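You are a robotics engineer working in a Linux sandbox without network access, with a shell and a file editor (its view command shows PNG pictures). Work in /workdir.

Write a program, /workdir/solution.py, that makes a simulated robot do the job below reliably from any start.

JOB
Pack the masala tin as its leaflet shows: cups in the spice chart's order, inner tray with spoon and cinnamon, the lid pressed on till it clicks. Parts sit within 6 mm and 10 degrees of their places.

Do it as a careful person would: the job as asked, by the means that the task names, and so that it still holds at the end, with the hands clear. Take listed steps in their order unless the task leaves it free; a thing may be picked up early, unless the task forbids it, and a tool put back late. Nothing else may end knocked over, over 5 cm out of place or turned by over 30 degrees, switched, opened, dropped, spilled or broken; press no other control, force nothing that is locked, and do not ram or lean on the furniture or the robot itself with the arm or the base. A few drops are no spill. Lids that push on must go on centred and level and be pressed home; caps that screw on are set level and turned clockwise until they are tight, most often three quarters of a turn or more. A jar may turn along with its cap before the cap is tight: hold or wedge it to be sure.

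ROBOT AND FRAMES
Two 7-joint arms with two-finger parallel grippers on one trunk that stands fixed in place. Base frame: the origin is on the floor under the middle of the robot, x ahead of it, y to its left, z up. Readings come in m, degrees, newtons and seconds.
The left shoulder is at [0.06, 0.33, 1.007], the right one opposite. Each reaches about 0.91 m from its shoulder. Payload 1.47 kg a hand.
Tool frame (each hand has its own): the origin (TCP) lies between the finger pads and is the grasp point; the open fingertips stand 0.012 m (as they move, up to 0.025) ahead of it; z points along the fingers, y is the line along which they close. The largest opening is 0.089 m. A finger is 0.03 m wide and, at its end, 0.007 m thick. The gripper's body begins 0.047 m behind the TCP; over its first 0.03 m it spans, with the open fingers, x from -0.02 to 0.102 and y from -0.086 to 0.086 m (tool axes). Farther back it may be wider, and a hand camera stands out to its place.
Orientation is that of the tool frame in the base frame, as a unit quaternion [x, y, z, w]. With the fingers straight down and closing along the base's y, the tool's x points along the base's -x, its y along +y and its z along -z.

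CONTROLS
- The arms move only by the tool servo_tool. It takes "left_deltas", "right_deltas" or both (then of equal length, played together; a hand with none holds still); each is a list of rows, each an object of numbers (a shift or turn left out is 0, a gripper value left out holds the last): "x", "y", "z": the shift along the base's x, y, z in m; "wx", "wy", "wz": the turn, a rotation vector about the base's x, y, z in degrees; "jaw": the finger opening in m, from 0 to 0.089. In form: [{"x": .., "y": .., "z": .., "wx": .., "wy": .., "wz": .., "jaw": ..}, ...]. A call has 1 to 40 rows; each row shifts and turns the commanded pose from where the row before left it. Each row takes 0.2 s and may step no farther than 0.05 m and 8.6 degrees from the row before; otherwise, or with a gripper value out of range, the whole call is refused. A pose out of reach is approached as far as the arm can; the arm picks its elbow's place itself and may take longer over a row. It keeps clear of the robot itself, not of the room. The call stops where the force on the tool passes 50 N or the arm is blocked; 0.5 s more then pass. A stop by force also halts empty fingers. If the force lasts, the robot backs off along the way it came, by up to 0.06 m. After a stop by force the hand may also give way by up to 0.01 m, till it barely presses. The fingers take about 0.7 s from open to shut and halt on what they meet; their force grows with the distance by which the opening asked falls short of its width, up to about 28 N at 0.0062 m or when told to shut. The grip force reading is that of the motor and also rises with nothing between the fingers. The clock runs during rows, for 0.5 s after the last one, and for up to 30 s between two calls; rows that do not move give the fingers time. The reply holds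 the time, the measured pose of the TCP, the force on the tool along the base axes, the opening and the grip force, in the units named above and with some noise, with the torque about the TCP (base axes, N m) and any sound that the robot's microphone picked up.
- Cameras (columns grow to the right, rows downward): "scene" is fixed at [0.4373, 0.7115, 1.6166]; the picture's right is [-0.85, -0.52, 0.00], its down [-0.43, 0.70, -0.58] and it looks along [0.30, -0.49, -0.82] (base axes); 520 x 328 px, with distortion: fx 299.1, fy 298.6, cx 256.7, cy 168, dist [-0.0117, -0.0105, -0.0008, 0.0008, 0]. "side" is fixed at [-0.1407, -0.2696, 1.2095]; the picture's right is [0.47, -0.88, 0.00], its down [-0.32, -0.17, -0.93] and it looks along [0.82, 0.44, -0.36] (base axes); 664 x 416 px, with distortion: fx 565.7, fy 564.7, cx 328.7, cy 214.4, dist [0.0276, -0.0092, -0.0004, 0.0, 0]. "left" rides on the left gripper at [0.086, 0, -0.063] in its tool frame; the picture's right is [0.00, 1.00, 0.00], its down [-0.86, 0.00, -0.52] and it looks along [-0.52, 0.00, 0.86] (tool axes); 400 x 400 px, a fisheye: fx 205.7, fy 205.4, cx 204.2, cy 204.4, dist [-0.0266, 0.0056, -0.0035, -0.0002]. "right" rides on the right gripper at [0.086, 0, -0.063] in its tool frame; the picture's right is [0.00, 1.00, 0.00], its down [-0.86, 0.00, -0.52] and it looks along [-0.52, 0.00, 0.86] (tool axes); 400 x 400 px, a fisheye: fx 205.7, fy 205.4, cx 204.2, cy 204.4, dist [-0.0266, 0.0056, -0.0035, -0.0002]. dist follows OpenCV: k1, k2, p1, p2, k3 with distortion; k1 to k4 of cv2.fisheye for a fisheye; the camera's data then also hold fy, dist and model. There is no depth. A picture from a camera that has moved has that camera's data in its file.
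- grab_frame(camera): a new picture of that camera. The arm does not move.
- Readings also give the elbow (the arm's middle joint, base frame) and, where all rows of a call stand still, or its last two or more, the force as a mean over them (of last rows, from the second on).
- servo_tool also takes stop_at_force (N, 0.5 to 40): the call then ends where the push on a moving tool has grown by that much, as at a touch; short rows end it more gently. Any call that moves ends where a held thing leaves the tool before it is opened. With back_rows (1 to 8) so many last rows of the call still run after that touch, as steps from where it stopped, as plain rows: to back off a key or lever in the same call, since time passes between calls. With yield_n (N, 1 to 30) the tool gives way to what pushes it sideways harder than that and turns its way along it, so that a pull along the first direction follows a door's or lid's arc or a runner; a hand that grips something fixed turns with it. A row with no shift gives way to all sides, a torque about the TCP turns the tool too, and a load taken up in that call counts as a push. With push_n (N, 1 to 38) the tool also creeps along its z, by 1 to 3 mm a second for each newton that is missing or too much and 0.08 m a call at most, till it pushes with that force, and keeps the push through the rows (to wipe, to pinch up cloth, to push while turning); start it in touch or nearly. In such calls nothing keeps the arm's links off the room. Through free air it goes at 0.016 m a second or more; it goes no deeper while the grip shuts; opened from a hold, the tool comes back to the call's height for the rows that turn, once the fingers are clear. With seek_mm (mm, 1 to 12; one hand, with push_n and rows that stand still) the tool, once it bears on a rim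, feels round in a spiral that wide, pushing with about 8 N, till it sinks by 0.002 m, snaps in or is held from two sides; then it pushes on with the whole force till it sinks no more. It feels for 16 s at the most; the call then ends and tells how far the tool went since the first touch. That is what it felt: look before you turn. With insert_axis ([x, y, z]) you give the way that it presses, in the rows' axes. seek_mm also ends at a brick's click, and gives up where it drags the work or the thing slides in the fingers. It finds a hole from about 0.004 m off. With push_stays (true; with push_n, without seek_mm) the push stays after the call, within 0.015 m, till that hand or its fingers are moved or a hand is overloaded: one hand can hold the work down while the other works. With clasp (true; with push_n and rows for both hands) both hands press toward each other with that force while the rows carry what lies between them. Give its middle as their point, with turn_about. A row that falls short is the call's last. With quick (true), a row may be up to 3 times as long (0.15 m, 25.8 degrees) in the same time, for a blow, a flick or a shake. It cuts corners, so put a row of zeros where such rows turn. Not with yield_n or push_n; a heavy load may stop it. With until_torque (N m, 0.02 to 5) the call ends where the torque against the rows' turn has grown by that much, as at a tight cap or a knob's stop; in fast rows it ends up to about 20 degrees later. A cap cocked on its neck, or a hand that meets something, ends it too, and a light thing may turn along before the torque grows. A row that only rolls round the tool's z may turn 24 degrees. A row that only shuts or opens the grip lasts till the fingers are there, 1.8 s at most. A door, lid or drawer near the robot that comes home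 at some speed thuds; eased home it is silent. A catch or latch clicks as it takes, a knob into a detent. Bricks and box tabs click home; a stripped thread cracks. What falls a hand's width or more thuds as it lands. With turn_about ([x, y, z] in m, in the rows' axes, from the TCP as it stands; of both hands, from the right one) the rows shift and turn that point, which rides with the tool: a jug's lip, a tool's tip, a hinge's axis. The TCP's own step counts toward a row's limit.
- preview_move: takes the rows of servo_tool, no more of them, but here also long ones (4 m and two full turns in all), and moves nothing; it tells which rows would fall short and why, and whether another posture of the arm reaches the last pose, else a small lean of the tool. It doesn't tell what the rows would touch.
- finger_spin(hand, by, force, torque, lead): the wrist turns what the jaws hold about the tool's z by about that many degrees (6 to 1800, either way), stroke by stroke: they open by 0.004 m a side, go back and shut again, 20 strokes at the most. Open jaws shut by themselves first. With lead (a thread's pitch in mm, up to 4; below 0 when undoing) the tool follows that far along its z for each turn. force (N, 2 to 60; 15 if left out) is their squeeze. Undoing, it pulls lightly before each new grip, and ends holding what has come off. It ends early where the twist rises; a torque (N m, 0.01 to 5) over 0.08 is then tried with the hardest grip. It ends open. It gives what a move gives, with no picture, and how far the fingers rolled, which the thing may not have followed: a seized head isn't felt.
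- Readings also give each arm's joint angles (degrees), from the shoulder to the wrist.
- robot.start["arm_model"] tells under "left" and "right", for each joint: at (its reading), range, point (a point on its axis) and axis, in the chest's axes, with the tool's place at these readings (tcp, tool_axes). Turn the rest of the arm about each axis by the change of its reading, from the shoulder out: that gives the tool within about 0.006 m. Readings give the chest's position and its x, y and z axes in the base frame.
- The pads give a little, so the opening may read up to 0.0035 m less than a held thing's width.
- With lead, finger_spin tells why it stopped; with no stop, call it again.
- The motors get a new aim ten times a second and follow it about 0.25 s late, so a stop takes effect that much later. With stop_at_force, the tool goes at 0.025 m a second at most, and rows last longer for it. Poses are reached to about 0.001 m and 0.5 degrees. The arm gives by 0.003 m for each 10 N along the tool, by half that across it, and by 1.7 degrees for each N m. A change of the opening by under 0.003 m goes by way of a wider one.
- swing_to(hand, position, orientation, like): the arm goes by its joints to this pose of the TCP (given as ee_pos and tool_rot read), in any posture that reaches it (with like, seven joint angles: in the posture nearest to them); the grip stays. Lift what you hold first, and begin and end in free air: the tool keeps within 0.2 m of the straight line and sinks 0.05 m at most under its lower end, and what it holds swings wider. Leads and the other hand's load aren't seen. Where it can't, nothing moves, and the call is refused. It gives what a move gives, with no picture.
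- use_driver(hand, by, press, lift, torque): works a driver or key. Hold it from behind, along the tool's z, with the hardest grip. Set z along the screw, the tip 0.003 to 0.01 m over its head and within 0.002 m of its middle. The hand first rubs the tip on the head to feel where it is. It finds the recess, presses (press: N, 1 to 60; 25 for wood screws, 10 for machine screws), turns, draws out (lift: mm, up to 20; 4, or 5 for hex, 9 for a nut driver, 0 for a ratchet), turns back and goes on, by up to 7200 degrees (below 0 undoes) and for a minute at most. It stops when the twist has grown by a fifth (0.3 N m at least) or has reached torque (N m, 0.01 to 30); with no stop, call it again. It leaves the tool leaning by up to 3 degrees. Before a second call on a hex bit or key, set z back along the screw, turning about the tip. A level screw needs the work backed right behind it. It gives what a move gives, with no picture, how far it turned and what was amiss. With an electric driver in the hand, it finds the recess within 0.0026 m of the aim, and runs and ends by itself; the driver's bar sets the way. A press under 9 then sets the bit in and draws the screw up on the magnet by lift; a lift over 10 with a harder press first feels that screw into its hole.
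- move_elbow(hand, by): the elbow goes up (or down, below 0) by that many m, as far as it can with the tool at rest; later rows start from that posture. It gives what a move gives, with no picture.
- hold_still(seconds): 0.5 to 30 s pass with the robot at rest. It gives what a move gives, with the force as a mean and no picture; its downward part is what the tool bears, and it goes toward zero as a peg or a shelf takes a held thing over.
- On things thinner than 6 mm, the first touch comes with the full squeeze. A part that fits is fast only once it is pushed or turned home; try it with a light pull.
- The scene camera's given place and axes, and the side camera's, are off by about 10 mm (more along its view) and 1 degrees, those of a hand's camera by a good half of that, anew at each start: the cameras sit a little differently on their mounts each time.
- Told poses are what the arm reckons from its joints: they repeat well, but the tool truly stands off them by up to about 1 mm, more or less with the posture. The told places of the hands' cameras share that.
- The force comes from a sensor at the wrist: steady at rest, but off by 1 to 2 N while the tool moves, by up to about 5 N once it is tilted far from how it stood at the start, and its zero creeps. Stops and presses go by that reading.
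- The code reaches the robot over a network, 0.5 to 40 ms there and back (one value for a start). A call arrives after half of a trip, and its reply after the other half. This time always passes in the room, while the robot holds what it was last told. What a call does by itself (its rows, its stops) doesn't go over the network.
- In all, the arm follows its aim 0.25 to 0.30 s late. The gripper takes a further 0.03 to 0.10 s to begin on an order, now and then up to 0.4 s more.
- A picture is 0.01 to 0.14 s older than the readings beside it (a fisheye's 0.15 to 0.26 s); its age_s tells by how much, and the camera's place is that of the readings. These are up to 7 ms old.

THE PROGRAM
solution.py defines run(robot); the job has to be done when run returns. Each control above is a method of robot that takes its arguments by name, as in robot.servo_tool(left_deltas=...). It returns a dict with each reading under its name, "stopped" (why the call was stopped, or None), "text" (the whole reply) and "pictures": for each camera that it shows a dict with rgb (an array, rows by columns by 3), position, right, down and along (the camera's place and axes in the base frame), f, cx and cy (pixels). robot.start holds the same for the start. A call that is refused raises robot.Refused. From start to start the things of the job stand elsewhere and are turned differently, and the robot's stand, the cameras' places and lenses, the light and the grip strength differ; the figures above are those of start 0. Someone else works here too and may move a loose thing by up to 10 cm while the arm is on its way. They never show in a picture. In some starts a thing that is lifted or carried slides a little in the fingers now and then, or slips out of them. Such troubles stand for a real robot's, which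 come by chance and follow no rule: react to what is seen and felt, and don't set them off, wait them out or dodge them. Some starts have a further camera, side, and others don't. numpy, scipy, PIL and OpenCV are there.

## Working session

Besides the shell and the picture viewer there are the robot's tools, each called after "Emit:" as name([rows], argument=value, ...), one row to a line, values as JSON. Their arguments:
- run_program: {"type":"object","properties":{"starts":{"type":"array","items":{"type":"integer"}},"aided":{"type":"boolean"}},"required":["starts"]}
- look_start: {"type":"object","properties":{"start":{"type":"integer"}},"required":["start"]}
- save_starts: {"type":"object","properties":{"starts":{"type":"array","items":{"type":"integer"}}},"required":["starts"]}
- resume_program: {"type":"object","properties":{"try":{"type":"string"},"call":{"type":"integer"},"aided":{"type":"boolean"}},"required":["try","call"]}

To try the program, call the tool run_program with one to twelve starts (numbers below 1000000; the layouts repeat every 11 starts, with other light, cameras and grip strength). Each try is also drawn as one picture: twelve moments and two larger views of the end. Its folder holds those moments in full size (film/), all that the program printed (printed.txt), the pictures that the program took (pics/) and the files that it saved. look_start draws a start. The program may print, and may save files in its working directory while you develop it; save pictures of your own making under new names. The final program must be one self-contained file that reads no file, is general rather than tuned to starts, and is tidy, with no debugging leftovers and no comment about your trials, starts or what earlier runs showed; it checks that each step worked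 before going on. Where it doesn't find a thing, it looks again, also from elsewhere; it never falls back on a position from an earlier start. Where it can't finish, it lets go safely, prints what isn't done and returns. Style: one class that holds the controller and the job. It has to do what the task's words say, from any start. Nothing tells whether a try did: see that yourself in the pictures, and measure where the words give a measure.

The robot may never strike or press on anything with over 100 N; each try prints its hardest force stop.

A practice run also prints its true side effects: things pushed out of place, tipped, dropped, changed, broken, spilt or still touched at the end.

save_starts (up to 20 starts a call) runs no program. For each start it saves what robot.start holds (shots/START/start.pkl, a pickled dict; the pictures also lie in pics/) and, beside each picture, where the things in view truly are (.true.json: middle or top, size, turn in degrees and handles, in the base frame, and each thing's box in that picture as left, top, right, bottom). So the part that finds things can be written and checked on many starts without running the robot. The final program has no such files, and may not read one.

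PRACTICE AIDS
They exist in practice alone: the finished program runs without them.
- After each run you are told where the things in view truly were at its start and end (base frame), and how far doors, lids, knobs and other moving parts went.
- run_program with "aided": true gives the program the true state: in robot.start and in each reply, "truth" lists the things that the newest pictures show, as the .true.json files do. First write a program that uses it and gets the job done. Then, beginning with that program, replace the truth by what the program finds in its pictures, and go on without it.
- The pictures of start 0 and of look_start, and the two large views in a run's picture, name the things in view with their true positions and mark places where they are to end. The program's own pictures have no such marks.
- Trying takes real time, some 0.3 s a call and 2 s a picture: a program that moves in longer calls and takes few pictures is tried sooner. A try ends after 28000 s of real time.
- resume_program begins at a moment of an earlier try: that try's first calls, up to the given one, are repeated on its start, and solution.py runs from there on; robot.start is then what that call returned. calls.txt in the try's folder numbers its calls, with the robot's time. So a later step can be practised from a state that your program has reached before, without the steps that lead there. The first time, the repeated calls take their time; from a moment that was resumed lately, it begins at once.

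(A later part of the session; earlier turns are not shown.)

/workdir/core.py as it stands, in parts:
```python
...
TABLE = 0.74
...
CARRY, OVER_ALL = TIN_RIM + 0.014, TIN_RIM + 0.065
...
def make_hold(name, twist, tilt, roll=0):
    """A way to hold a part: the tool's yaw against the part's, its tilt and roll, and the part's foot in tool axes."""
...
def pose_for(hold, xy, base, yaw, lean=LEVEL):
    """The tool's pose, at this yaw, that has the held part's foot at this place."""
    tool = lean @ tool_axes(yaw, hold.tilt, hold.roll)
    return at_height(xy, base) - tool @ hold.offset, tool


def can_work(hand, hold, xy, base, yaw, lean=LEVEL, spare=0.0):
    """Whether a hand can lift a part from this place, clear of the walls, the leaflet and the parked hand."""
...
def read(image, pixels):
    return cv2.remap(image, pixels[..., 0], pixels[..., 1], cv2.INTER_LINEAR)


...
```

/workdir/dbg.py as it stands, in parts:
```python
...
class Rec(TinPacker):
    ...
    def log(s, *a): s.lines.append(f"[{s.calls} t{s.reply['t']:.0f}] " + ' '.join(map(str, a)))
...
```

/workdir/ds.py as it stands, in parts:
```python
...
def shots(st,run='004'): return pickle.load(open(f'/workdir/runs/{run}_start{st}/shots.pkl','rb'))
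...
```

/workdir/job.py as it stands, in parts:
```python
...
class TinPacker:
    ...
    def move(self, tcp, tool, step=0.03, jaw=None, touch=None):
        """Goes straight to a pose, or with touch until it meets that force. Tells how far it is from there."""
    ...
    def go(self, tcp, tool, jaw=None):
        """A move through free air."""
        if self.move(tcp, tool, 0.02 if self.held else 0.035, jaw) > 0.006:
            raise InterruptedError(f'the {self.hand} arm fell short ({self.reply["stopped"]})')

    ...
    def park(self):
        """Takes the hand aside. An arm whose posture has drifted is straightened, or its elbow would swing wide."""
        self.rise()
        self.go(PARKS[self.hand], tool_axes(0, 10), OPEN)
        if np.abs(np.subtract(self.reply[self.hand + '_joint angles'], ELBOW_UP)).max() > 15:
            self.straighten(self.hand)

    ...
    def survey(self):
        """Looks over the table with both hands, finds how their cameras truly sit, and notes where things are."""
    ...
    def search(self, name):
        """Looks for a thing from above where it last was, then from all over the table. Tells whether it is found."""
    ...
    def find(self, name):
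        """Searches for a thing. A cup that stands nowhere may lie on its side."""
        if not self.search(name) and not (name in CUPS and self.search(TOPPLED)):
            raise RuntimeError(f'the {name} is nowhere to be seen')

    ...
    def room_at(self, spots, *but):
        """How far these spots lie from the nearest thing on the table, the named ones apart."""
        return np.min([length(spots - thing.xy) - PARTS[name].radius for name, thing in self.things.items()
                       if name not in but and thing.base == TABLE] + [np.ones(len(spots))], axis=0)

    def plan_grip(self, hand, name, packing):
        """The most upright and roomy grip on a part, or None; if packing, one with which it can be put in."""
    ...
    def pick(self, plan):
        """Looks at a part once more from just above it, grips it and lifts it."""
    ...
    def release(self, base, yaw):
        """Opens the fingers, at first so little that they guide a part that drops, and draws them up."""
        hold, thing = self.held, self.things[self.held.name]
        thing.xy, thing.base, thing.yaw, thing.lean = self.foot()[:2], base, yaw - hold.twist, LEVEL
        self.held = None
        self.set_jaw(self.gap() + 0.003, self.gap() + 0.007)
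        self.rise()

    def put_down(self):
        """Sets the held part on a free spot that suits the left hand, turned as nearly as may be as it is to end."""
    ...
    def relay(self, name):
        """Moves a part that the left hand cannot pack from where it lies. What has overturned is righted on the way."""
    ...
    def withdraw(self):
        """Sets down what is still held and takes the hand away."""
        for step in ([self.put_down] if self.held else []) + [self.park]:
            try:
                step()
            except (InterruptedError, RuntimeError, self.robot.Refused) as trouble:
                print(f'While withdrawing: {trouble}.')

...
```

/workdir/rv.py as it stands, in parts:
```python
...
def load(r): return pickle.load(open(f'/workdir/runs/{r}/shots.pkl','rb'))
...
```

```bash
cd /workdir && sed -n 420,800p job.py
```

```text
        for index in np.argsort(cost):
            xy = spots[index]
            yaw = ahead(self.hand, xy)
            if part.repeat and not hold.by_ends:
                yaw = np.clip(wrapped(hold.twist + self.pattern_turn, part.repeat), -90, 90)
            if (room[index] > part.radius + 0.008 and can_work(self.hand, hold, xy, TABLE, yaw)
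                    and self.clearance(hold.name, TABLE, *pose_for(hold, xy, TABLE, yaw), hold.width + 0.007) > 0.003):
                self.go(*pose_for(hold, xy, CARRY, yaw))
                self.move(*pose_for(hold, xy, TABLE - 0.002, yaw), 0.004, touch=4)
                if self.foot()[2] < TABLE + 0.02:
                    return self.release(TABLE, yaw)
                self.rise()
        raise RuntimeError(f'there is no room to put the {hold.name} down')

    def roll_over(self, tilt):
        """Sets the held thing down with the tool leaning so that it falls the right way up, to be found anew."""
        hold = self.held
        hold.offset += [0, 0, PARTS[hold.name].height / 2] @ (tool_axes(0, hold.tilt) - tool_axes(0, tilt))
        hold.tilt = tilt
        self.put_down()
        del self.things[hold.name]
        self.park()

    def relay(self, name):
        """Moves a part that the left hand cannot pack from where it lies. What has overturned is righted on the way."""
        plans = [plan for plan in (self.plan_grip(hand, name, packing=False) for hand in SHOULDERS) if plan]
        if not plans:
            raise RuntimeError(f'neither hand can grip the {name}')
        self.pick(min(plans, key=lambda plan: plan.cost))
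        if name == 'spoon' and self.held.by_ends:
            self.roll_over(62)
        elif name == TOPPLED and not self.held.by_ends and self.held.tilt < 26:
            middle = self.foot() + [0, 0, PARTS[name].height / 2]
            self.roll_over(-22 if shows_base(self.look(), middle, bearing(self.pose()[1][:, 0])) else 70)
        else:
            self.put_down()

    def draw_tin(self):
        """Draws the tin by the inside of its near wall to the nearest free spot at which all places are in reach."""
        tin, gap = self.things['tin'], 0.03
        shifts = square(0.14, 0.01).reshape(-1, 2)
        shifts = shifts[(shifts[:, 0] < -0.4 * np.abs(shifts[:, 1])) & (tin.xy[0] + shifts[:, 0] > TABLE_X[0] + 0.1)]
        cost = length(shifts) + 5 * np.maximum(PARTS['tin'].radius + 0.01 - self.room_at(tin.xy + shifts, 'tin'), 0)
        for shift, tilt in itertools.product(shifts[np.argsort(cost)], range(0, 31, 6)):
            yaw = bearing(-shift)
            tool = tool_axes(yaw, tilt)
            tcp = at_height(tin.xy - 0.075 * heading(yaw), TIN_RIM - 0.006) - tool @ lower_corners(gap)
            if in_reach('left', tcp + [0, 0, 0.025], tool, 0.005) and self.can_pack(self.undone(), 0.012, shift):
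                break
        else:
            raise RuntimeError('the tin stands out of reach')
        self.use('left')
        self.go(tcp + [0, 0, 0.025], tool, gap)
        tin.lost = True
        if self.move(tcp, tool, 0.003, touch=4) < 0.002:
            self.move(tcp + at_height(shift - 0.01 * heading(yaw), 0.0), tool, 0.004, touch=20)
            self.move(self.pose()[0] + at_height(0.006 * heading(yaw), 0.0), tool)
        self.rise()

    def slide_cup(self, name):
        """Shifts a cup in the tin to its place with the fingertips on its rim, as they have no room round it."""
        xy, gap, lift = self.things[name].xy, 0.039, [0, 0, CARRY - CUP_RIMS]
        shift, poses = at_height(self.roomiest(name) - xy, 0.0), []
        for tilt, yaw in itertools.product(range(10, 31, 4), range(-90, 91, 15)):
            tool = tool_axes(yaw, tilt)
            tcp = at_height(xy - 0.01 * heading(yaw), CUP_RIMS) - tool @ lower_corners(gap)
            if all(in_reach('left', end + lift, tool, 0.005) for end in (tcp, tcp + shift)):
                room = min(self.clearance(name, TIN_FLOOR, end, tool, gap) for end in (tcp, tcp + shift))
                poses.append((tilt + 0.05 * abs(yaw) + 6000 * max(0.004 - room, 0), tcp, tool))
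        if not poses:
            raise RuntimeError(f'the {name} is out of reach')
        _, tcp, tool = min(poses, key=lambda pose: pose[0])
        self.use('left')
        self.go(tcp + lift, tool, gap)
        if self.move(tcp + [0, 0, 0.002], tool, 0.004, touch=4) < 0.002:
            drag = [{'x': shift[0] / 10, 'y': shift[1] / 10}] * 10
            self.play([{}] * 3 + drag + [{}] * 2, push_n=3, insert_axis=[0, 0, -1])
        self.rise()

    def lower_cup(self, yaw):
        """Lowers a cup between the others, until it stands or the fingers are just above their rims."""
        hold, xy = self.held, self.roomiest(self.held.name)
        inward = xy + 0.1 * (self.things['tin'].xy - xy)
        self.go(*pose_for(hold, inward, CARRY, yaw))
        if self.move(*pose_for(hold, inward, CUP_RIMS + 0.007, yaw), 0.005, touch=4) > 0.003:
            return False
        self.move(*pose_for(hold, xy, CUP_RIMS + 0.006, yaw), 0.003)
        tcp, tool = pose_for(hold, xy, TIN_FLOOR, yaw)
        if self.other_cups(hold.name) and self.clearance(hold.name, TIN_FLOOR, tcp, tool, hold.width + 0.007) < 0.001:
            tcp[2] = CUP_RIMS + 0.001 + corner_drop(hold.tilt) - finger_length(self.gap()) * tool[2, 2]
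        self.move(tcp, tool, 0.003, touch=4)
        return self.foot()[2] < CUP_RIMS - 0.01

    def lower_flat(self, yaw):
        """Lowers the tray, the cinnamon, the spoon or the lid until it rests."""
        hold, seat = self.held, PARTS[self.held.name].seat
        xy = self.goal(hold.name)[0]
        self.go(*pose_for(hold, xy, CARRY, yaw))
        self.move(*pose_for(hold, xy, seat - 0.003, yaw), 0.002, touch=4)
        return self.foot()[2] < seat + 0.005

    def press_lid(self):
        """Presses the lid straight down, harder each time, until it clicks."""
        for force in (20, 28, 35):
            self.play([{}] * 10, push_n=force, insert_axis=[0, 0, -1])
            if self.clicked:
                return True
        return False

    def approach(self, yaw):
        """Carries the held part as near its place as leaves the tin's rim in sight. Tells if the tin is still there."""
        hold, tin = self.held, self.things['tin'].xy
        for back in (0.045, 0.07) if hold.name in ('tray', 'lid') else (0.0, 0.08):
            self.go(*pose_for(hold, self.goal(hold.name)[0] - back * heading(yaw), CARRY, yaw))
            middle = see_tin(self.look(), tin)
            if middle is not None and length(middle - tin) < 0.004:
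                return True
        return False

    def put_in(self):
        """Carries the held part to the tin and sets it in its place."""
        name, yaw = self.held.name, self.packing_yaw(self.held)
        if yaw is None:
            raise InterruptedError(f'the place of the {name} is out of reach')
        if not self.approach(yaw):
            raise InterruptedError('the tin is not where it was')
        down = self.lower_cup(yaw) if name in CUPS else self.lower_flat(yaw)
        if not down or (name == 'lid' and not self.press_lid()):
            raise InterruptedError(f'the {name} does not go in')
        self.release(PARTS[name].seat, yaw)

    def check(self, name):
        """Looks at how a part has come to lie in the tin; it counts as lost unless it is seen there."""
        self.things[name].lost = True
        self.inspect()

    # ------------------------------------------------------------ the job

    def advance(self, name):
        """Does the next thing that brings a part nearer to its place."""
        if self.held:
            self.put_down()
            return self.inspect()
        if TOPPLED in self.things and self.search(TOPPLED):
            return self.relay(TOPPLED)
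        for wanted in ('tin', name):
            if wanted not in self.things or self.things[wanted].lost:
                return self.find(wanted)
        if not self.can_pack(self.undone(), 0.005):
            return self.draw_tin()
        thing = self.things[name]
        plan = self.plan_grip('left', name, packing=True) if thing.upright and thing.lean is LEVEL else None
        if thing.base == TIN_FLOOR and (not plan or plan.room < 0.001 or length(thing.xy - self.goal(name)[0]) < 0.02):
            self.slide_cup(name)
        elif plan:
            self.pick(plan)
            self.put_in()
        else:
            return self.relay(name)
        self.tries[name] += 1
        if not self.clicked:
            self.check(name)

    def undone(self):
        return [name for name in STEPS if not self.is_packed(name)]

    def pack(self):
        self.survey()
        self.find('tin')
        moves = dict.fromkeys(STEPS, 0)
        while self.undone():
            name = self.undone()[0]
            moves[name] += 1
            if moves[name] > 20:
                raise RuntimeError(f'the {name} cannot be brought to its place')
            try:
                self.advance(name)
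            except InterruptedError as mishap:
                print(f'Taking it up anew: {mishap}.')

    def withdraw(self):
        """Sets down what is still held and takes the hand away."""
        for step in ([self.put_down] if self.held else []) + [self.park]:
            try:
                step()
            except (InterruptedError, RuntimeError, self.robot.Refused) as trouble:
                print(f'While withdrawing: {trouble}.')

    def work(self):
        try:
            self.pack()
            print('The tin is packed and its lid has clicked.')
        except (InterruptedError, RuntimeError, self.robot.Refused) as trouble:
            print(f'Stopped: {trouble}. Not in place: {", ".join(self.undone())}.')
        self.withdraw()


def run(robot):
    TinPacker(robot).work()
```

```bash
cd /workdir && cat dbg.py; echo -----; cat xp_lean.py; echo -----; cat meas.py; echo ----; diff <(cat core_v8.py job_v8.py) <(cat core.py job.py)
```

```text
# ---- development recorder
import pickle, time, traceback
np.set_printoptions(precision=1, suppress=True, linewidth=200)
NM={'chilli':'chilli powder cup','mustard':'mustard seed cup','turmeric':'turmeric cup','salt':'salt cup','coriander':'coriander seed cup','clove':'clove cup','cardamom':'cardamom cup','tin':'masala tin','tray':'inner tray','lid':'masala tin lid','spoon':'spice spoon','cinnamon':'cinnamon stick'}
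class Rec(TinPacker):
    def __init__(s, robot):
        super().__init__(SimpleNamespace(start=robot.start, Refused=robot.Refused, servo_tool=s.servo, grab_frame=robot.grab_frame, swing_to=robot.swing_to)); s.real = robot; s.T = {}; s.shots = []; s.lines = []; s.calls = 0; s.truth(robot.start)
    def log(s, *a): s.lines.append(f"[{s.calls} t{s.reply['t']:.0f}] " + ' '.join(map(str, a)))
    def truth(s, r):
        tr = r.get('truth') or []
        if isinstance(tr, dict): tr = tr.get('things', [])
        for t in tr:
            for n in NM:
                if NM[n] == t['name']:
                    o = s.T.get(n)
                    if o and not (s.held and s.held.name == n) and o['centre'][2] < PARTS[n].seat + PARTS[n].height / 2 + 0.01 and length(np.subtract(o['centre'], t['centre'])[:2]) > 0.004: s.log('  ~moved', n, o['centre'], '->', t['centre'], 'yaw', o['yaw'], t['yaw'], 'tilt', t['tilt'])
                    s.T[n] = t
    def play(s, rows, **o):
        s.calls += 1
        super().play(rows, **o)
    def servo(s, **kw):
        r = s.real.servo_tool(**kw); h = [l for l in r['text'].splitlines() if 'heard' in l]; rows = kw[s.hand + '_deltas']
        if r['stopped'] or h:
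            s.log('  stop', str(r['stopped']).replace('stopped in ', '').replace('the force on the tool changed by as much as', 'F')[:60], '/%d' % len(rows), h or '', r[s.hand + '_ee_pos'], r[s.hand + '_force'], 'gap', r[s.hand + '_finger_gap'],
                  'foot %.4f' % (r[s.hand + '_ee_pos'][2] + (Rotation.from_quat(r[s.hand + '_tool_rot']).as_matrix() @ s.held.offset)[2]) if s.held else '')
        return r
    def shoot(s):
        s.calls += 1
        r = s.robot.grab_frame(camera=s.hand); s.truth(r)
        shot = (r['pictures'][s.hand], s.hand, *s.pose(), s.gap())
        s.shots.append(dict(shot=shot, T=dict(s.T), held=s.held and (s.held.name, s.foot(), s.held.tilt), mount=s.mounts[s.hand], where=[f.name for f in traceback.extract_stack()[-7:-1]], call=s.calls))
        return shot
    def measure_hold(s, view):
        foot = s.foot(); n = s.held.name; super().measure_hold(view)
        t = s.T.get(n); rel = lambda p: np.r_[turned((p - foot)[:2], -bearing(s.pose()[1][:, 0])), (p - foot)[2]] * 1e3
        if t: s.log('  hold', n, '#%d' % (len(s.shots) - 1), 'applied', rel(s.foot()), 'true', rel(np.array(t['centre']) - [0, 0, PARTS[n].height / 2]), t['tilt'], 'gap', s.gap())
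    def slide_cup(s, n): s.log('SLIDE', n); super().slide_cup(n)
    def draw_tin(s): s.log('DRAW', s.things['tin'].xy.round(3).tolist()); super().draw_tin()
    def roomiest(s, n):
        p = super().roomiest(n); s.room = p - s.goal(n)[0]; return p
    def pick(s, plan):
        s.log('PICK', plan.hold.name, plan.hand, 'yaw %.0f tilt %d room %.0f' % (plan.yaw, plan.hold.tilt, plan.room * 1e3), 'OVER' * (not s.things[plan.hold.name].upright), s.things[plan.hold.name].xy.round(3).tolist()); super().pick(plan)
    def search(s, n): s.log('SEARCH', n); return super().search(n)
    def put_down(s): s.log('PUTDOWN'); super().put_down()
    def advance(s, n):
        try: super().advance(n)
        except InterruptedError as e: s.log('!!', e); raise
    def check(s, n):
        super().check(n); g, y = s.goal(n); t = s.T.get(n); tin = s.things['tin'].xy
        s.log('CHECK', n, '#%d' % (len(s.shots) - 1), 'lost' * s.things[n].lost, 's%.2f' % s.things[n].fit.score, (s.things[n].xy - g) * 1e3, 'yaw %.0f' % s.things[n].yaw, *(('aimed', s.room * 1e3) if n in CUPS else ()), *(('true', (np.subtract(t['centre'], s.T['tin']['centre'])[:2] - (g - tin)) * 1e3, t['centre'][2], t['tilt'], t['yaw'] + 90, 'tinerr', (tin - s.T['tin']['centre'][:2]) * 1e3) if t else ()))
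    def survey(s):
        super().survey(); s.calls += 2
        s.log('SURVEY', {h: (m * ([1e3] * 3 + [57.3] * 3)).round(1).tolist() for h, m in s.mounts.items()}, 'missing', [n for n in NM if n not in s.things], [(n, ((t.xy - s.T[n]['centre'][:2]) * 1e3).round(0).tolist()) for n, t in s.things.items() if n in s.T and length(t.xy - s.T[n]['centre'][:2]) > 0.003])
def run(robot):
    p = Rec(robot)
    try: XP(p) if 'XP' in globals() else p.work()
    finally:
        p.log('END cpu %.0f' % time.process_time()); open('log.txt', 'w').write('\n'.join(p.lines) + '\n'); pickle.dump(p.shots, open('shots.pkl', 'wb'))
-----


# ---- practice: rest the tray and the lid on the tin's rim, then let the program take it from there
def XP(p):
    rng = np.random.default_rng(int(abs(p.reply['left_ee_pos'][0] * 1e4 + p.reply['right_ee_pos'][2] * 1e7)))
    left = {'tray': 4, 'lid': 4}; put_in = p.put_in; spot = p.spot
    def logged(view, n):
        ok = spot(view, n)
        if n in left:
            t, s = p.T.get(n), p.things.get(n)
            p.shots[-1]['spot'] = n
            if t and (t['tilt'] > 1 or not ok or s.lean is not LEVEL):
                c = ok and at_height(s.xy, s.base) + s.lean[:, 2] * PARTS[n].height / 2
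                p.log('  spot', n, '#%d' % (len(p.shots) - 1), 'true tilt', t['tilt'], *(('L' if s.lean is not LEVEL else 'flat', 'err', (c - t['centre']) * 1e3, 'tilt %.0f score %.2f' % (np.degrees(np.arccos(s.lean[2, 2])), s.fit.score)) if ok else ('NOT SEEN',)))
        return ok
    def misplace():
        n = p.held.name
        if not left.get(n): return put_in()
        left[n] -= 1
        hold, tin = p.held, p.things['tin'].xy
        for _ in range(200):
            d = rng.uniform(*[(0.005, 0.02), (0.02, 0.085), (0.085, 0.165)][rng.choice(3, p=[0.35, 0.2, 0.45] if n == 'tray' else [0.2, 0.15, 0.65])])
            a = rng.uniform(80, 200) if n == 'tray' else rng.uniform(160, 280)
            xy = tin + d * heading(a); yaw = p.packing_yaw(hold)
            if on_table(xy, 0.07) and can_work('left', hold, xy, CARRY, yaw) and p.room_at(xy[None], n, 'tin')[0] > 0.09: break
        p.go(*pose_for(hold, xy, CARRY, yaw)); p.move(*pose_for(hold, xy, TIN_RIM + 0.002, yaw), 0.004)
        p.log('LAY', n, 'd %.0f a %.0f' % (d * 1e3, a))
        p.things[n].xy, p.things[n].lost, p.held = xy, True, None
        p.set_jaw(0.06, 0.06)
        raise InterruptedError('laid on the rim')
    p.put_in, p.spot = misplace, logged
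    p.work()
-----
import sys,numpy as np
# per line: start, then mm: tin salt turmeric mustard chilli cardamom clove coriander tray(+yaw) spoon(+yaw) cinnamon(+yaw) lid
for l in sys.stdin:
    v=list(map(float,l.split())); k=int(v[0]); p=np.array(v[1:17]).reshape(8,2); tin=p[0]
    e=[np.hypot(*(p[1]-tin))]+[np.hypot(*(q-tin-57.5*np.array([np.cos(np.radians(a)),np.sin(np.radians(a))]))) for q,a in zip(p[2:],(0,60,120,180,-120,-60))]
    f=np.array(v[17:26]).reshape(3,3); g=[np.hypot(*(q[:2]-tin-[0,o])) for q,o in zip(f,(0,42,-42))]
    print(k,'cups max %.1f'%max(e),'tray/spoon/cinnamon',np.round(g,1),'yaw max %.0f'%np.abs(f[:,2]+90).max(),'lid %.1f'%np.hypot(*(np.array(v[26:28])-tin)))
----
19a20
> WALLS_Y = (-0.50, 0.79)
24a26
> WRIST_BEHIND, WRIST_BULK = 0.247, 0.085
126,128c128,130
< def tool_axes(yaw, tilt):
<     """Fingers down, the camera's side toward yaw, and the fingers leaning that way by tilt."""
<     return Rotation.from_euler('ZYX', [yaw, -tilt, 180], degrees=True).as_matrix()
---
> def tool_axes(yaw, tilt, roll=0):
>     """Fingers down, the camera's side toward yaw, and the fingers leaning that way by tilt and to the right by roll."""
>     return Rotation.from_euler('ZYX', [yaw, -tilt, 180 - roll], degrees=True).as_matrix()
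172c174
<     wrist = tcp - 0.247 * tool[:, 2] - SHOULDERS[hand]
---
>     wrist = tcp - WRIST_BEHIND * tool[:, 2] - SHOULDERS[hand]
177,178c179,180
< def make_hold(name, twist, tilt):
<     """A way to hold a part: the tool's yaw against the part's, its tilt, and the part's foot in tool axes."""
---
> def make_hold(name, twist, tilt, roll=0):
>     """A way to hold a part: the tool's yaw against the part's, its tilt and roll, and the part's foot in tool axes."""
181,183c183,186
<     tip = [-0.005 * (name == 'spoon') * np.cos(np.radians(twist)), 0, height + (name not in CUPS) * corner_drop(tilt)]
<     return SimpleNamespace(name=name, twist=twist, tilt=tilt, by_ends=by_ends, width=width, opening=opening,
<                            offset=[0, 0, finger_length(width)] - tip @ tool_axes(0, tilt))
---
>     drop = 0.0 if name in CUPS else corner_drop(tilt) + opening / 2 * np.sin(np.radians(roll))
>     tip = [-0.005 * (name == 'spoon') * np.cos(np.radians(twist)), 0, height + drop]
>     return SimpleNamespace(name=name, twist=twist, tilt=tilt, roll=roll, by_ends=by_ends, width=width, opening=opening,
>                            offset=[0, 0, finger_length(width)] - tip @ tool_axes(0, tilt, roll))
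188c191
<     tool = lean @ tool_axes(yaw, hold.tilt)
---
>     tool = lean @ tool_axes(yaw, hold.tilt, hold.roll)
193c196
<     """Whether a hand can lift a part from this place, clear of the wall, the leaflet and the parked hand."""
---
>     """Whether a hand can lift a part from this place, clear of the walls, the leaflet and the parked hand."""
198c201,202
<     x, y, z = (tcp + gripper_points(OPEN) @ tool.T).T
---
>     x, y, z = (tcp + gripper_points(hold.opening) @ tool.T).T
>     y = np.r_[y, tcp[1] - WRIST_BEHIND * tool[1, 2] + np.array([-WRIST_BULK, WRIST_BULK])]
200c204,205
<     return own_side and y.min() > TABLE_Y[0] and np.all(x < TABLE_X[1] + LEAFLET_LEAN * (z - TABLE))
---
>     return (own_side and y.min() > WALLS_Y[0] + 0.005 and y.max() < WALLS_Y[1] - 0.005
>             and np.all(x < TABLE_X[1] + LEAFLET_LEAN * (z - TABLE)))
712,714c717,720
<             if jaw is not None:
<                 row['jaw'] = jaw
<             self.play([row] * min(count, 38) + [{}, {}], **options)
---
>             rows = [row] * min(count, 38) + [{}, {}]
>             if jaw is not None:  # The fingers narrow at once, but open only half way there.
>                 rows[0 if jaw < self.gap() else len(rows) // 2 - 1] = dict(row, jaw=jaw)
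>             self.play(rows, **options)
735c741
<             axis = tool @ tool_axes(0, self.held.tilt)[2]
---
>             axis = tool @ tool_axes(0, self.held.tilt, self.held.roll)[2]
862c868
<             stands.insert(0, (hand, at_height(np.maximum(last, (0.62, -0.3)), 0.98), ahead(hand, last)))
---
>             stands.insert(0, (hand, at_height(np.clip(last, (0.62, -0.3), (0.88, 0.6)), 0.98), ahead(hand, last)))
1002c1008,1009
<         for yaw in wrapped(yaws):
---
>         rolls = (0, 3, 6) if name in STICKS and not (packing or overturned) else (0,)
>         for yaw, roll in itertools.product(wrapped(yaws), rolls):
1004c1011
<                 hold = make_hold(name, wrapped(yaw - thing.yaw), tilt)
---
>                 hold = make_hold(name, wrapped(yaw - thing.yaw), tilt, roll)
1008c1015
<                     cost = tilt + 0.05 * abs(yaw - straight) + 3000 * max(0.006 - room, 0) + 10 * hold.by_ends
---
>                     cost = tilt + 10 * (roll + hold.by_ends) + 0.05 * abs(yaw - straight) + 3000 * max(0.006 - room, 0)
```

```bash
cd /workdir && cat core.py job.py dbg.py > solution.py && python -c "import ast;ast.parse(open('solution.py').read())" && cat cov2.py | head -50
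```

```text
exec(open('core.py').read()+open('job.py').read())
for y in (-0.38,-0.40,-0.41,-0.42,-0.43,-0.44):
    row=[]
    for x in (0.58,0.70,0.78,0.84):
        for yaw in (-45,-20,0,15,30):
            p=TinPacker(SimpleNamespace(start={})); p.things={'cinnamon':SimpleNamespace(xy=np.array([x,y]),base=TABLE,yaw=yaw,lean=LEVEL,upright=True)}
            q=p.plan_grip('right','cinnamon',False); row.append('%2d/%d'%(q.hold.tilt,q.hold.roll) if q else '  --')
        row.append('|')
    print(y,*row)
```

Emit:
run_program(starts=[43420])

```text
start 43420: the program ran to its end; ended at 524 s after 255 calls; force stops 0; side effects: none; picture: runs/047_start43420/film.png
truly, at the start (base frame, m): masala tin middle [0.747, 0.14, 0.771], turned -101.0 degrees; salt cup middle [0.585, -0.143, 0.758], turned -104.0 degrees; turmeric cup middle [0.595, 0.422, 0.758], turned -109.0 degrees; mustard seed cup middle [0.579, 0.222, 0.758], turned -99.0 degrees; chilli powder cup middle [0.614, -0.034, 0.758], turned -91.0 degrees; cardamom cup middle [0.576, 0.519, 0.758], turned -90.0 degrees; clove cup middle [0.614, -0.267, 0.758], turned -58.0 degrees; coriander seed cup middle [0.813, 0.497, 0.758], turned -103.0 degrees; inner tray middle [0.768, 0.353, 0.749], turned -93.0 degrees; spice spoon middle [0.747, -0.223, 0.745], turned -82.0 degrees; cinnamon stick middle [0.723, -0.324, 0.746], turned -84.0 degrees; masala tin lid middle [0.785, -0.088, 0.759], turned -90.0 degrees
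truly, at the end (base frame, m): masala tin middle [0.747, 0.14, 0.771], turned -101.0 degrees; salt cup middle [0.746, 0.14, 0.762], turned -81.0 degrees; turmeric cup middle [0.804, 0.141, 0.762], turned -116.0 degrees; mustard seed cup middle [0.776, 0.19, 0.762], turned -30.0 degrees; chilli powder cup middle [0.719, 0.19, 0.762], turned -118.0 degrees; cardamom cup middle [0.689, 0.141, 0.762], turned -108.0 degrees; clove cup middle [0.718, 0.09, 0.762], turned 60.0 degrees; coriander seed cup middle [0.775, 0.089, 0.762], turned -170.0 degrees; inner tray middle [0.747, 0.14, 0.789], turned -90.0 degrees; spice spoon middle [0.746, 0.182, 0.788], turned -90.0 degrees; cinnamon stick middle [0.745, 0.098, 0.789], turned -90.0 degrees; masala tin lid middle [0.747, 0.14, 0.81], turned -62.0 degrees; masala leaflet middle [0.991, 0.35, 0.873], turned -88.0 degrees
The tin is packed and its lid has clicked.
```

```bash
cd /workdir && cat runs/047_start43420/log.txt | cut -c1-200; cat > xp_wall.py <<'EOF'


# ---- practice: lay the sticks close to the right wall, then let the program fetch them
def XP(p):
    rng = np.random.default_rng(int(abs(p.reply['left_ee_pos'][0] * 1e4 + p.reply['right_ee_pos'][2] * 1e7)))
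    p.survey()
    for k in range(8):
        name = ('cinnamon', 'cinnamon', 'spoon')[k % 3]
        try:
            if name not in p.things or p.things[name].lost: p.find(name)
            plan = p.plan_grip('right', name, False)
            if not plan:
                p.relay(name); plan = p.plan_grip('right', name, False)
            if not plan: p.log('no plan', name, p.things[name].xy); continue
            p.log('roll', plan.hold.roll)
            p.pick(plan)
            hold = p.held
            for _ in range(400):
                xy = np.array([rng.uniform(0.58, 0.82), rng.uniform(-0.435, -0.395)]); yaw = rng.uniform(-45, 25)
                h2 = next((h for h in (make_hold(name, hold.twist, hold.tilt, r) for r in (0, 3, 6)) if can_work('right', SimpleNamespace(**{**vars(h), 'opening': h.width + 0.008}), xy, TABLE, yaw)), None)
                if h2 and p.room_at(xy[None], name)[0] > 0.07: break
            else:
                p.log('no spot'); p.put_down(); continue
            h2.offset = hold.offset; p.held = hold = h2
            p.log('LAY', name, xy.round(3).tolist(), 'yaw %.0f roll %d' % (yaw, hold.roll))
            p.go(*pose_for(hold, xy, CARRY, yaw)); p.move(*pose_for(hold, xy, TABLE - 0.002, yaw), 0.004, touch=4)
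            p.release(TABLE, yaw); p.park(); p.things[name].lost = True
            p.find(name)
            plan = p.plan_grip('right', name, False)
            p.log('plan', plan and (plan.hold.tilt, plan.hold.roll, plan.yaw), 'seen', p.things[name].xy.round(4).tolist(), p.things[name].yaw, 'true', p.T[name]['centre'], p.T[name]['yaw'] + 90)
            p.relay(name)
            p.search(name)
            p.log('after', p.things[name].xy.round(4).tolist(), 'true', p.T[name]['centre'], p.T[name]['yaw'] + 90, p.T[name]['tilt'])
        except (InterruptedError, RuntimeError) as e:
            p.log('!!', e)
            if p.held: p.put_down()
    p.withdraw()
EOF
cat core.py job.py dbg.py xp_wall.py > solution.py
```

```text
[21 t34] SURVEY {'left': [2.1, 2.0, -5.4, -0.3, -0.0, -0.5], 'right': [3.5, 1.3, -2.1, -0.1, 0.6, -0.2]} missing [] []
[21 t34] SEARCH tin
[24 t61] PICK chilli left yaw -33 tilt 0 room 36  [0.614, -0.034]
[42 t95] CHECK chilli #12  s0.98 [ 0.8 -0.5] yaw 0 aimed [0. 0.]
[42 t95] PICK mustard left yaw -12 tilt 18 room 53  [0.58, 0.224]
[59 t125] CHECK mustard #15  s0.99 [-0.4  0.2] yaw 0 aimed [0. 0.]
[59 t125] PICK turmeric left yaw 10 tilt 16 room 20  [0.595, 0.424]
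[77 t157] CHECK turmeric #18  s0.97 [-0.9  1.2] yaw 0 aimed [0. 0.]
[77 t157] PICK salt left yaw -42 tilt 4 room 46  [0.585, -0.145]
[94 t187] CHECK salt #21  s0.75 [-1.7  0.8] yaw 0 aimed [0. 0.]
[94 t187] PICK coriander left yaw 13 tilt 16 room 17  [0.814, 0.499]
[110 t218] CHECK coriander #24  s0.89 [-1.2  0.1] yaw 0 aimed [0. 0.]
[110 t218] PICK clove right yaw 6 tilt 0 room 52  [0.614, -0.268]
[117 t232] PUTDOWN
[119 t236]   stop row 21 (right hand): F was asked; the commanded pose now lie /22  [0.6199, 0.0003, 0.7873] [-0.3, 0.4, 0.3] gap 0.0545 foot 0.7398
[121 t244] PICK clove left yaw -31 tilt 4 room 19  [0.62, 0.0]
[139 t279] CHECK clove #28  s0.97 [-0.   0.2] yaw 0 aimed [-0.2  0. ]
[139 t279] PICK cardamom left yaw 20 tilt 0 room 95  [0.576, 0.521]
[157 t312] CHECK cardamom #31  s0.95 [0.5 1.1] yaw 0 aimed [-0.5  0. ]
[157 t312] PICK tray left yaw -2 tilt 4 room 63  [0.768, 0.354]
[168 t332]   stop row 21 (left hand): F was asked; the commanded pose now lies /22  [0.7457, 0.1407, 0.8108] [-0.6, 0.1, 0.6] gap 0.0177 foot 0.7794
[172 t341] CHECK tray #34  s0.97 [0.1 0.1] yaw -0
[172 t341] PICK cinnamon right yaw 6 tilt 0 room 38  [0.725, -0.325]
[179 t357] PUTDOWN
[182 t362]   stop row 22 (right hand): F was asked; the commanded pose now lie /22  [0.6204, 0.0006, 0.7673] [-0.5, 0.7, 0.7] gap 0.0232 foot 0.7408
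[184 t371] PICK cinnamon left yaw 0 tilt 6 room 22  [0.62, 0.001]
[195 t391]   stop row 18 (left hand): F was asked; the commanded pose now lies /20  [0.7445, 0.0987, 0.8135] [0.2, -0.5, 0.9] gap 0.0237 foot 0.7855
[199 t400] CHECK cinnamon #38  s0.97 [-1.4 -0.7] yaw -0
[199 t400] PICK spoon right yaw 8 tilt 0 room 10  [0.749, -0.223]
[206 t418] PUTDOWN
[208 t422]   stop row 21 (right hand): F was asked; the commanded pose now lie /22  [0.6152, 0.0011, 0.7668] [-0.8, 0.6, 0.7] gap 0.012 foot 0.7403
[210 t430] PICK spoon left yaw 0 tilt 0 room 13  [0.62, 0.001]
[222 t453]   stop row 20 (left hand): F was asked; the commanded pose now lies /20  [0.742, 0.1832, 0.8097] [-0.5, 0.0, 1.1] gap 0.012 foot 0.7832
[226 t463] CHECK spoon #42  s0.92 [-0.   0.2] yaw 1
[226 t463] PICK lid right yaw 18 tilt 14 room 76  [0.785, -0.088]
[233 t479] PUTDOWN
[235 t482]   stop row 22 (right hand): F was asked; the commanded pose now lie /22  [0.6159, -0.0225, 0.7895] [-1.5, -0.1, 0.6] gap 0.0299 foot 0.7403
[237 t490] PICK lid left yaw -32 tilt 4 room 46  [0.621, -0.02]
[248 t510]   stop row 15 (left hand): F was asked; the commanded pose now lies /16  [0.746, 0.1414, 0.8397] [-0.2, -0.4, 0.9] gap 0.0299 foot 0.7924
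[249 t514]   stop None /10 ['heard: snap'] [0.7483, 0.1405, 0.8338] [-5.4, 1.2, 16.4] gap 0.0297 foot 0.7865
[253 t524] END cpu 50
```

Emit:
run_program(starts=[3,7], aided=true)

```text
start 3: the program ran to its end; ended at 675 s after 336 calls; force stops 0; side effects: none; picture: runs/048_start3/film.png
truly, at the start (base frame, m): masala tin middle [0.747, 0.14, 0.771], turned -101.0 degrees; salt cup middle [0.585, -0.143, 0.758], turned -104.0 degrees; turmeric cup middle [0.595, 0.422, 0.758], turned -109.0 degrees; mustard seed cup middle [0.579, 0.222, 0.758], turned -99.0 degrees; chilli powder cup middle [0.614, -0.034, 0.758], turned -91.0 degrees; cardamom cup middle [0.576, 0.519, 0.758], turned -90.0 degrees; clove cup middle [0.614, -0.267, 0.758], turned -58.0 degrees; coriander seed cup middle [0.813, 0.497, 0.758], turned -103.0 degrees; inner tray middle [0.768, 0.353, 0.749], turned -93.0 degrees; spice spoon middle [0.747, -0.223, 0.745], turned -82.0 degrees; cinnamon stick middle [0.723, -0.324, 0.746], turned -84.0 degrees; masala tin lid middle [0.785, -0.088, 0.759], turned -90.0 degrees
truly, at the end (base frame, m): masala tin middle [0.747, 0.14, 0.771], turned -101.0 degrees; salt cup middle [0.585, -0.143, 0.758], turned -104.0 degrees; turmeric cup middle [0.595, 0.422, 0.758], turned -109.0 degrees; mustard seed cup middle [0.579, 0.222, 0.758], turned -99.0 degrees; chilli powder cup middle [0.614, -0.034, 0.758], turned -91.0 degrees; cardamom cup middle [0.576, 0.519, 0.758], turned -90.0 degrees; clove cup middle [0.614, -0.267, 0.758], turned -58.0 degrees; coriander seed cup middle [0.813, 0.497, 0.758], turned -103.0 degrees; inner tray middle [0.768, 0.353, 0.749], turned -93.0 degrees; spice spoon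 middle [0.735, -0.411, 0.749], turned -66.0 degrees; cinnamon stick middle [0.768, -0.419, 0.746], turned -67.0 degrees; masala tin lid middle [0.785, -0.088, 0.759], turned -90.0 degrees; masala leaflet middle [0.991, 0.35, 0.873], turned -88.0 degrees

start 7: the program ran to its end; ended at 420 s after 188 calls; force stops 0; side effects: none; picture: runs/048_start7/film.png
truly, at the start (base frame, m): masala tin middle [0.748, 0.141, 0.771], turned -82.0 degrees; salt cup middle [0.548, -0.15, 0.758], turned -83.0 degrees; turmeric cup middle [0.563, 0.407, 0.758], turned -107.0 degrees; mustard seed cup middle [0.592, 0.297, 0.758], turned -64.0 degrees; chilli powder cup middle [0.571, 0.069, 0.758], turned -86.0 degrees; cardamom cup middle [0.569, 0.513, 0.758], turned -104.0 degrees; clove cup middle [0.637, -0.138, 0.758], turned -73.0 degrees; coriander seed cup middle [0.707, 0.58, 0.758], turned -124.0 degrees; inner tray middle [0.782, 0.35, 0.749], turned -88.0 degrees; spice spoon middle [0.639, -0.234, 0.745], turned -96.0 degrees; cinnamon stick middle [0.771, -0.228, 0.746], turned -100.0 degrees; masala tin lid middle [0.795, -0.093, 0.759], turned -88.0 degrees
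truly, at the end (base frame, m): masala tin middle [0.748, 0.141, 0.771], turned -82.0 degrees; salt cup middle [0.548, -0.15, 0.758], turned -83.0 degrees; turmeric cup middle [0.563, 0.407, 0.758], turned -107.0 degrees; mustard seed cup middle [0.592, 0.297, 0.758], turned -64.0 degrees; chilli powder cup middle [0.571, 0.069, 0.758], turned -86.0 degrees; cardamom cup middle [0.569, 0.513, 0.758], turned -104.0 degrees; clove cup middle [0.637, -0.138, 0.758], turned -73.0 degrees; coriander seed cup middle [0.707, 0.58, 0.758], turned -124.0 degrees; inner tray middle [0.782, 0.35, 0.749], turned -88.0 degrees; spice spoon middle [0.681, -0.404, 0.745], turned -110.0 degrees; cinnamon stick middle [0.601, -0.04, 0.746], turned -90.0 degrees; masala tin lid middle [0.795, -0.093, 0.759], turned -88.0 degrees
```

```bash
cd /workdir && cat core.py job.py > solution.py; for s in 3 7; do echo == $s; cut -c1-190 runs/048_start$s/log.txt; done
```

```text
== 3
[22 t36] SURVEY {'left': [1.1, 7.5, 6.5, -0.1, -0.1, -0.2], 'right': [1.8, -2.9, 0.2, -0.5, 0.2, 0.7]} missing [] []
[22 t36] roll 0
[22 t36] PICK cinnamon right yaw 7 tilt 0 room 38  [0.724, -0.325]
[28 t74] LAY cinnamon [0.734, -0.397] yaw -19 roll 0
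[30 t76]   stop row 21 (right hand): F was asked; the commanded pose now lie /22  [0.734, -0.397, 0.7671] [0.6, 0.0, 0.3] gap 0.0237 foot 0.7406
[33 t87] SEARCH cinnamon
[35 t89]   ~moved cinnamon [0.723, -0.324, 0.746] -> [0.735, -0.397, 0.746] yaw -84.0 -109.0 tilt 0
[35 t89] plan (0, 0, np.float64(-17.71430105837723)) seen [0.737, -0.4012] -17.71430105837723 true [0.735, -0.397, 0.746] -19.0
[35 t89] PICK cinnamon right yaw -18 tilt 0 room 101  [0.737, -0.401]
[42 t104] !! the cinnamon slipped out of the fingers
[42 t104] SEARCH cinnamon
[44 t106] roll 0
[44 t106] PICK cinnamon right yaw -16 tilt 0 room 102  [0.737, -0.403]
[50 t119] LAY cinnamon [0.702, -0.397] yaw -10 roll 0
[52 t120]   stop row 21 (right hand): F was asked; the commanded pose now lie /22  [0.7029, -0.397, 0.7669] [0.8, 0.0, 0.7] gap 0.0237 foot 0.7404
[55 t131] SEARCH cinnamon
[57 t132]   ~moved cinnamon [0.735, -0.399, 0.746] -> [0.699, -0.396, 0.746] yaw -107.0 -100.0 tilt 0
[57 t132] plan (0, 0, np.float64(-9.36864175389104)) seen [0.6989, -0.3987] -9.368641753891055 true [0.699, -0.396, 0.746] -10.0
[57 t132] PICK cinnamon right yaw -9 tilt 0 room 74  [0.699, -0.399]
[63 t145] PUTDOWN
[66 t152]   stop row 22 (right hand): F was asked; the commanded pose now lie /22  [0.5806, 0.0605, 0.7676] [0.8, -0.4, 0.6] gap 0.0237 foot 0.7411
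[68 t160] SEARCH cinnamon
[71 t167]   ~moved cinnamon [0.699, -0.396, 0.746] -> [0.58, 0.06, 0.746] yaw -100.0 -90.0 tilt 0
[71 t167] after [0.5806, 0.0607] true [0.58, 0.06, 0.746] 0.0 0
[71 t167] roll 0
[71 t167] PICK spoon right yaw 8 tilt 0 room 10  [0.748, -0.224]
[78 t183] LAY spoon [0.609, -0.4] yaw 5 roll 0
[80 t186]   stop row 21 (right hand): F was asked; the commanded pose now lie /22  [0.6046, -0.4001, 0.7669] [0.2, 0.1, 0.2] gap 0.012 foot 0.7404
[83 t197] SEARCH spoon
[85 t198]   ~moved spoon [0.747, -0.223, 0.745] -> [0.61, -0.4, 0.745] yaw -82.0 -85.0 tilt 0
[85 t198] plan (0, 0, np.float64(1.9436463185802495)) seen [0.61, -0.4004] 1.9436463185802495 true [0.61, -0.4, 0.745] 5.0
[85 t198] PICK spoon right yaw 2 tilt 0 room 45  [0.61, -0.4]
[92 t213] !! the spoon slipped out of the fingers
[92 t213] roll 0
[92 t213] PICK cinnamon right yaw 0 tilt 0 room 12  [0.581, 0.061]
[94 t217]   ~moved spoon [0.61, -0.4, 0.745] -> [0.603, -0.401, 0.745] yaw -85.0 -85.0 tilt 0
[98 t227] LAY cinnamon [0.767, -0.419] yaw 23 roll 6
[101 t234]   stop row 21 (right hand): F was asked; the commanded pose now lie /22  [0.7664, -0.417, 0.7676] [0.6, 0.0, 1.1] gap 0.0232 foot 0.7412
[104 t245] SEARCH cinnamon
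[106 t247]   ~moved cinnamon [0.58, 0.06, 0.746] -> [0.768, -0.419, 0.746] yaw -90.0 -67.0 tilt 0
[144 t308] !! the cinnamon is nowhere to be seen
[144 t308] SEARCH cinnamon
[185 t386] !! the cinnamon is nowhere to be seen
[185 t386] SEARCH spoon
[188 t392] roll 0
[188 t392] PICK spoon right yaw 2 tilt 0 room 46  [0.603, -0.401]
[194 t406] LAY spoon [0.733, -0.423] yaw 10 roll 3
[196 t408]   stop row 21 (right hand): the arm was blocked (forearm on somethi /22  [0.7309, -0.4209, 0.7792] [0.4, 0.1, 1.4] gap 0.012 foot 0.7528
[198 t416]   stop row 2 (right hand): the arm was blocked (forearm on somethin /6  [0.731, -0.4191, 0.7818] [0.8, 0.2, 0.2] gap 0.0192 
[202 t424] SEARCH spoon
[205 t427]   ~moved spoon [0.603, -0.401, 0.745] -> [0.735, -0.411, 0.749] yaw -85.0 -66.0 tilt 34
[244 t501] !! the spoon is nowhere to be seen
[244 t501] SEARCH cinnamon
[284 t582] !! the cinnamon is nowhere to be seen
[284 t582] SEARCH cinnamon
[325 t669] !! the cinnamon is nowhere to be seen
[326 t675] END cpu 138
== 7
[22 t36] SURVEY {'left': [0.3, 2.3, -7.1, 0.1, -0.0, 0.3], 'right': [0.3, 5.6, -8.2, -0.4, -0.4, 0.7]} missing [] []
[22 t36] roll 0
[22 t36] PICK cinnamon right yaw -10 tilt 4 room 6  [0.772, -0.228]
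[28 t71] LAY cinnamon [0.695, -0.415] yaw 4 roll 3
[30 t74]   stop row 21 (right hand): F was asked; the commanded pose now lie /22  [0.6947, -0.4134, 0.7685] [-0.3, 0.6, 0.5] gap 0.0232 foot 0.7410
[33 t85] SEARCH cinnamon
[35 t86]   ~moved cinnamon [0.771, -0.228, 0.746] -> [0.696, -0.414, 0.746] yaw -100.0 -87.0 tilt 0
[35 t86] plan (0, 3, np.float64(6.0794602042141435)) seen [0.697, -0.4174] 6.0794602042141435 true [0.696, -0.414, 0.746] 3.0
[35 t86] PICK cinnamon right yaw 6 tilt 0 room 101  [0.697, -0.417]
[38 t91] !! the cinnamon is not where it was
[38 t91] SEARCH cinnamon
[41 t95] roll 3
[41 t95] PICK cinnamon right yaw 3 tilt 0 room 101  [0.697, -0.417]
[44 t99] !! the cinnamon is not where it was
[44 t99] roll 0
[44 t99] PICK spoon right yaw -6 tilt 0 room 12  [0.64, -0.235]
[51 t114] LAY spoon [0.589, -0.396] yaw -41 roll 0
[53 t117]   stop row 22 (right hand): F was asked; the commanded pose now lie /22  [0.5851, -0.3933, 0.7657] [-0.2, 0.2, 0.6] gap 0.012 foot 0.7392
[56 t128] SEARCH spoon
[58 t129]   ~moved spoon [0.639, -0.234, 0.745] -> [0.59, -0.397, 0.745] yaw -96.0 -130.0 tilt 0
[58 t129] plan (0, 0, np.float64(-41.77238972740304)) seen [0.5925, -0.3991] -41.77238972740304 true [0.59, -0.397, 0.745] -40.0
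[58 t129] PICK spoon right yaw -42 tilt 0 room 36  [0.593, -0.399]
[65 t144] PUTDOWN
[68 t153]   stop row 3 (right hand): F was asked; the commanded pose now lies /3  [0.5956, -0.0398, 0.7663] [-0.7, 0.0, 0.8] gap 0.012 foot 0.7398
[70 t158] SEARCH spoon
[73 t164]   ~moved spoon [0.59, -0.397, 0.745] -> [0.601, -0.04, 0.745] yaw -130.0 -90.0 tilt 0
[73 t164] after [0.6008, -0.0387] true [0.601, -0.04, 0.745] 0.0 0
[73 t164] SEARCH cinnamon
[76 t170] roll 3
[76 t170] PICK cinnamon right yaw 5 tilt 0 room 176  [0.699, -0.417]
[82 t182] LAY cinnamon [0.756, -0.403] yaw -4 roll 0
[84 t184]   stop row 22 (right hand): F was asked; the commanded pose now lie /22  [0.7563, -0.4033, 0.7675] [-0.6, 0.1, 1.0] gap 0.0236 foot 0.7398
[87 t196] SEARCH cinnamon
[89 t198]   ~moved cinnamon [0.696, -0.414, 0.746] -> [0.756, -0.403, 0.746] yaw -87.0 -94.0 tilt 0
[89 t198] plan (0, 0, np.float64(-2.678878799628478)) seen [0.7583, -0.4049] -2.678878799628464 true [0.756, -0.403, 0.746] -4.0
[89 t198] PICK cinnamon right yaw -3 tilt 0 room 156  [0.758, -0.405]
[95 t210] PUTDOWN
[102 t229] SEARCH cinnamon
[105 t235]   ~moved cinnamon [0.756, -0.403, 0.746] -> [0.559, 0.16, 0.746] yaw -94.0 -90.0 tilt 0
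[105 t235] after [0.5589, 0.1605] true [0.559, 0.16, 0.746] 0.0 0
[105 t235] roll 0
[105 t235] PICK cinnamon right yaw -0 tilt 0 room 12  [0.559, 0.16]
[112 t252] LAY cinnamon [0.614, -0.42] yaw 10 roll 3
[113 t252]   stop row 28 (right hand): the held thing left the tool; the comma /32  [0.6055, -0.3426, 0.8424] [-0.5, -1.5, 0.1] gap 0.0 foot 0.8159
[114 t260] !! the cinnamon slipped out of the fingers
[114 t260] roll 0
[114 t260] PICK spoon right yaw 1 tilt 0 room 20  [0.601, -0.039]
[116 t262]   ~moved cinnamon [0.559, 0.16, 0.746] -> [0.598, -0.259, 0.746] yaw -90.0 -83.0 tilt 0
[120 t273] LAY spoon [0.69, -0.433] yaw 14 roll 6
[121 t273]   stop row 23 (right hand): the held thing left the tool; the comma /23  [0.6846, -0.4322, 0.8431] [-0.4, 0.1, 0.5] gap 0.0 foot 0.8167
[122 t280] !! the spoon slipped out of the fingers
[122 t280] SEARCH cinnamon
[124 t282]   ~moved spoon [0.601, -0.04, 0.745] -> [0.681, -0.404, 0.745] yaw -90.0 -110.0 tilt 0
[124 t282] roll 0
[124 t282] PICK cinnamon right yaw 7 tilt 0 room 29  [0.598, -0.259]
[130 t294] LAY cinnamon [0.583, -0.404] yaw 19 roll 0
[132 t296]   stop row 22 (right hand): F was asked; the commanded pose now lie /22  [0.5838, -0.4035, 0.7651] [-0.4, 0.0, 0.7] gap 0.0232 foot 0.7386
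[135 t306] SEARCH cinnamon
[137 t308]   ~moved cinnamon [0.598, -0.259, 0.746] -> [0.585, -0.403, 0.746] yaw -83.0 -71.0 tilt 0
[137 t308] plan (0, 0, np.float64(20.02970445682186)) seen [0.5854, -0.4042] 20.02970445682186 true [0.585, -0.403, 0.746] 19.0
[137 t308] PICK cinnamon right yaw 20 tilt 0 room 38  [0.585, -0.404]
[145 t323] PUTDOWN
[147 t327]   stop row 22 (right hand): F was asked; the commanded pose now lie /22  [0.601, -0.0399, 0.7663] [-0.7, 0.1, 1.2] gap 0.0232 foot 0.7398
[149 t336] SEARCH cinnamon
[153 t343]   ~moved cinnamon [0.585, -0.403, 0.746] -> [0.601, -0.04, 0.746] yaw -71.0 -90.0 tilt 0
[153 t343] after [0.6014, -0.0398] true [0.601, -0.04, 0.746] 0.0 0
[153 t343] roll 0
[153 t343] PICK cinnamon right yaw -1 tilt 0 room 13  [0.601, -0.04]
[160 t360] LAY cinnamon [0.583, -0.406] yaw 3 roll 0
[165 t375] SEARCH cinnamon
[168 t377]   ~moved cinnamon [0.601, -0.04, 0.746] -> [0.582, -0.407, 0.746] yaw -90.0 -87.0 tilt 0
[168 t377] plan (0, 0, np.float64(2.9823839070410827)) seen [0.5834, -0.4086] 2.9823839070410827 true [0.582, -0.407, 0.746] 3.0
[168 t377] PICK cinnamon right yaw 3 tilt 0 room 52  [0.583, -0.409]
[175 t390] PUTDOWN
[183 t409] SEARCH cinnamon
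[187 t416]   ~moved cinnamon [0.582, -0.407, 0.746] -> [0.601, -0.04, 0.746] yaw -87.0 -90.0 tilt 0
[187 t416] after [0.601, -0.0403] true [0.601, -0.04, 0.746] 0.0 0
[188 t420] END cpu 47
```

```bash
cd /workdir && grep -n "blocked" runs/048_start3/calls.txt | cut -c1-400; cat > sh.py <<'EOF'
import sys,pickle,numpy as np,cv2
S=pickle.load(open(sys.argv[1]+'/shots.pkl','rb'))
calls=list(map(int,sys.argv[2:]))
im=[]
for c in calls:
    i=min(range(len(S)),key=lambda i:abs(S[i]['call']-c)); s=S[i]
    a=cv2.resize(np.asarray(s['shot'][0]['rgb']),None,fx=1.5,fy=1.5,interpolation=cv2.INTER_CUBIC).copy()
    cv2.putText(a,'#%d c%d'%(i,s['call']),(5,20),0,0.6,(255,255,0),2); im.append(a); print(i,s['call'],s['where'][-3:],s['shot'][2].round(3))
while len(im)%3: im.append(im[0]*0)
cv2.imwrite('v/a.png',np.vstack([np.hstack(im[k:k+3]) for k in range(0,len(im),3)])[...,::-1])
EOF
python sh.py runs/048_start3 35 106 205
```

```text
10 35 ['search', 'search', 'look'] [ 0.664 -0.293  0.9  ]
21 106 ['search', 'search', 'look'] [ 0.698 -0.291  0.901]
60 205 ['search', 'search', 'look'] [ 0.666 -0.291  0.901]
```

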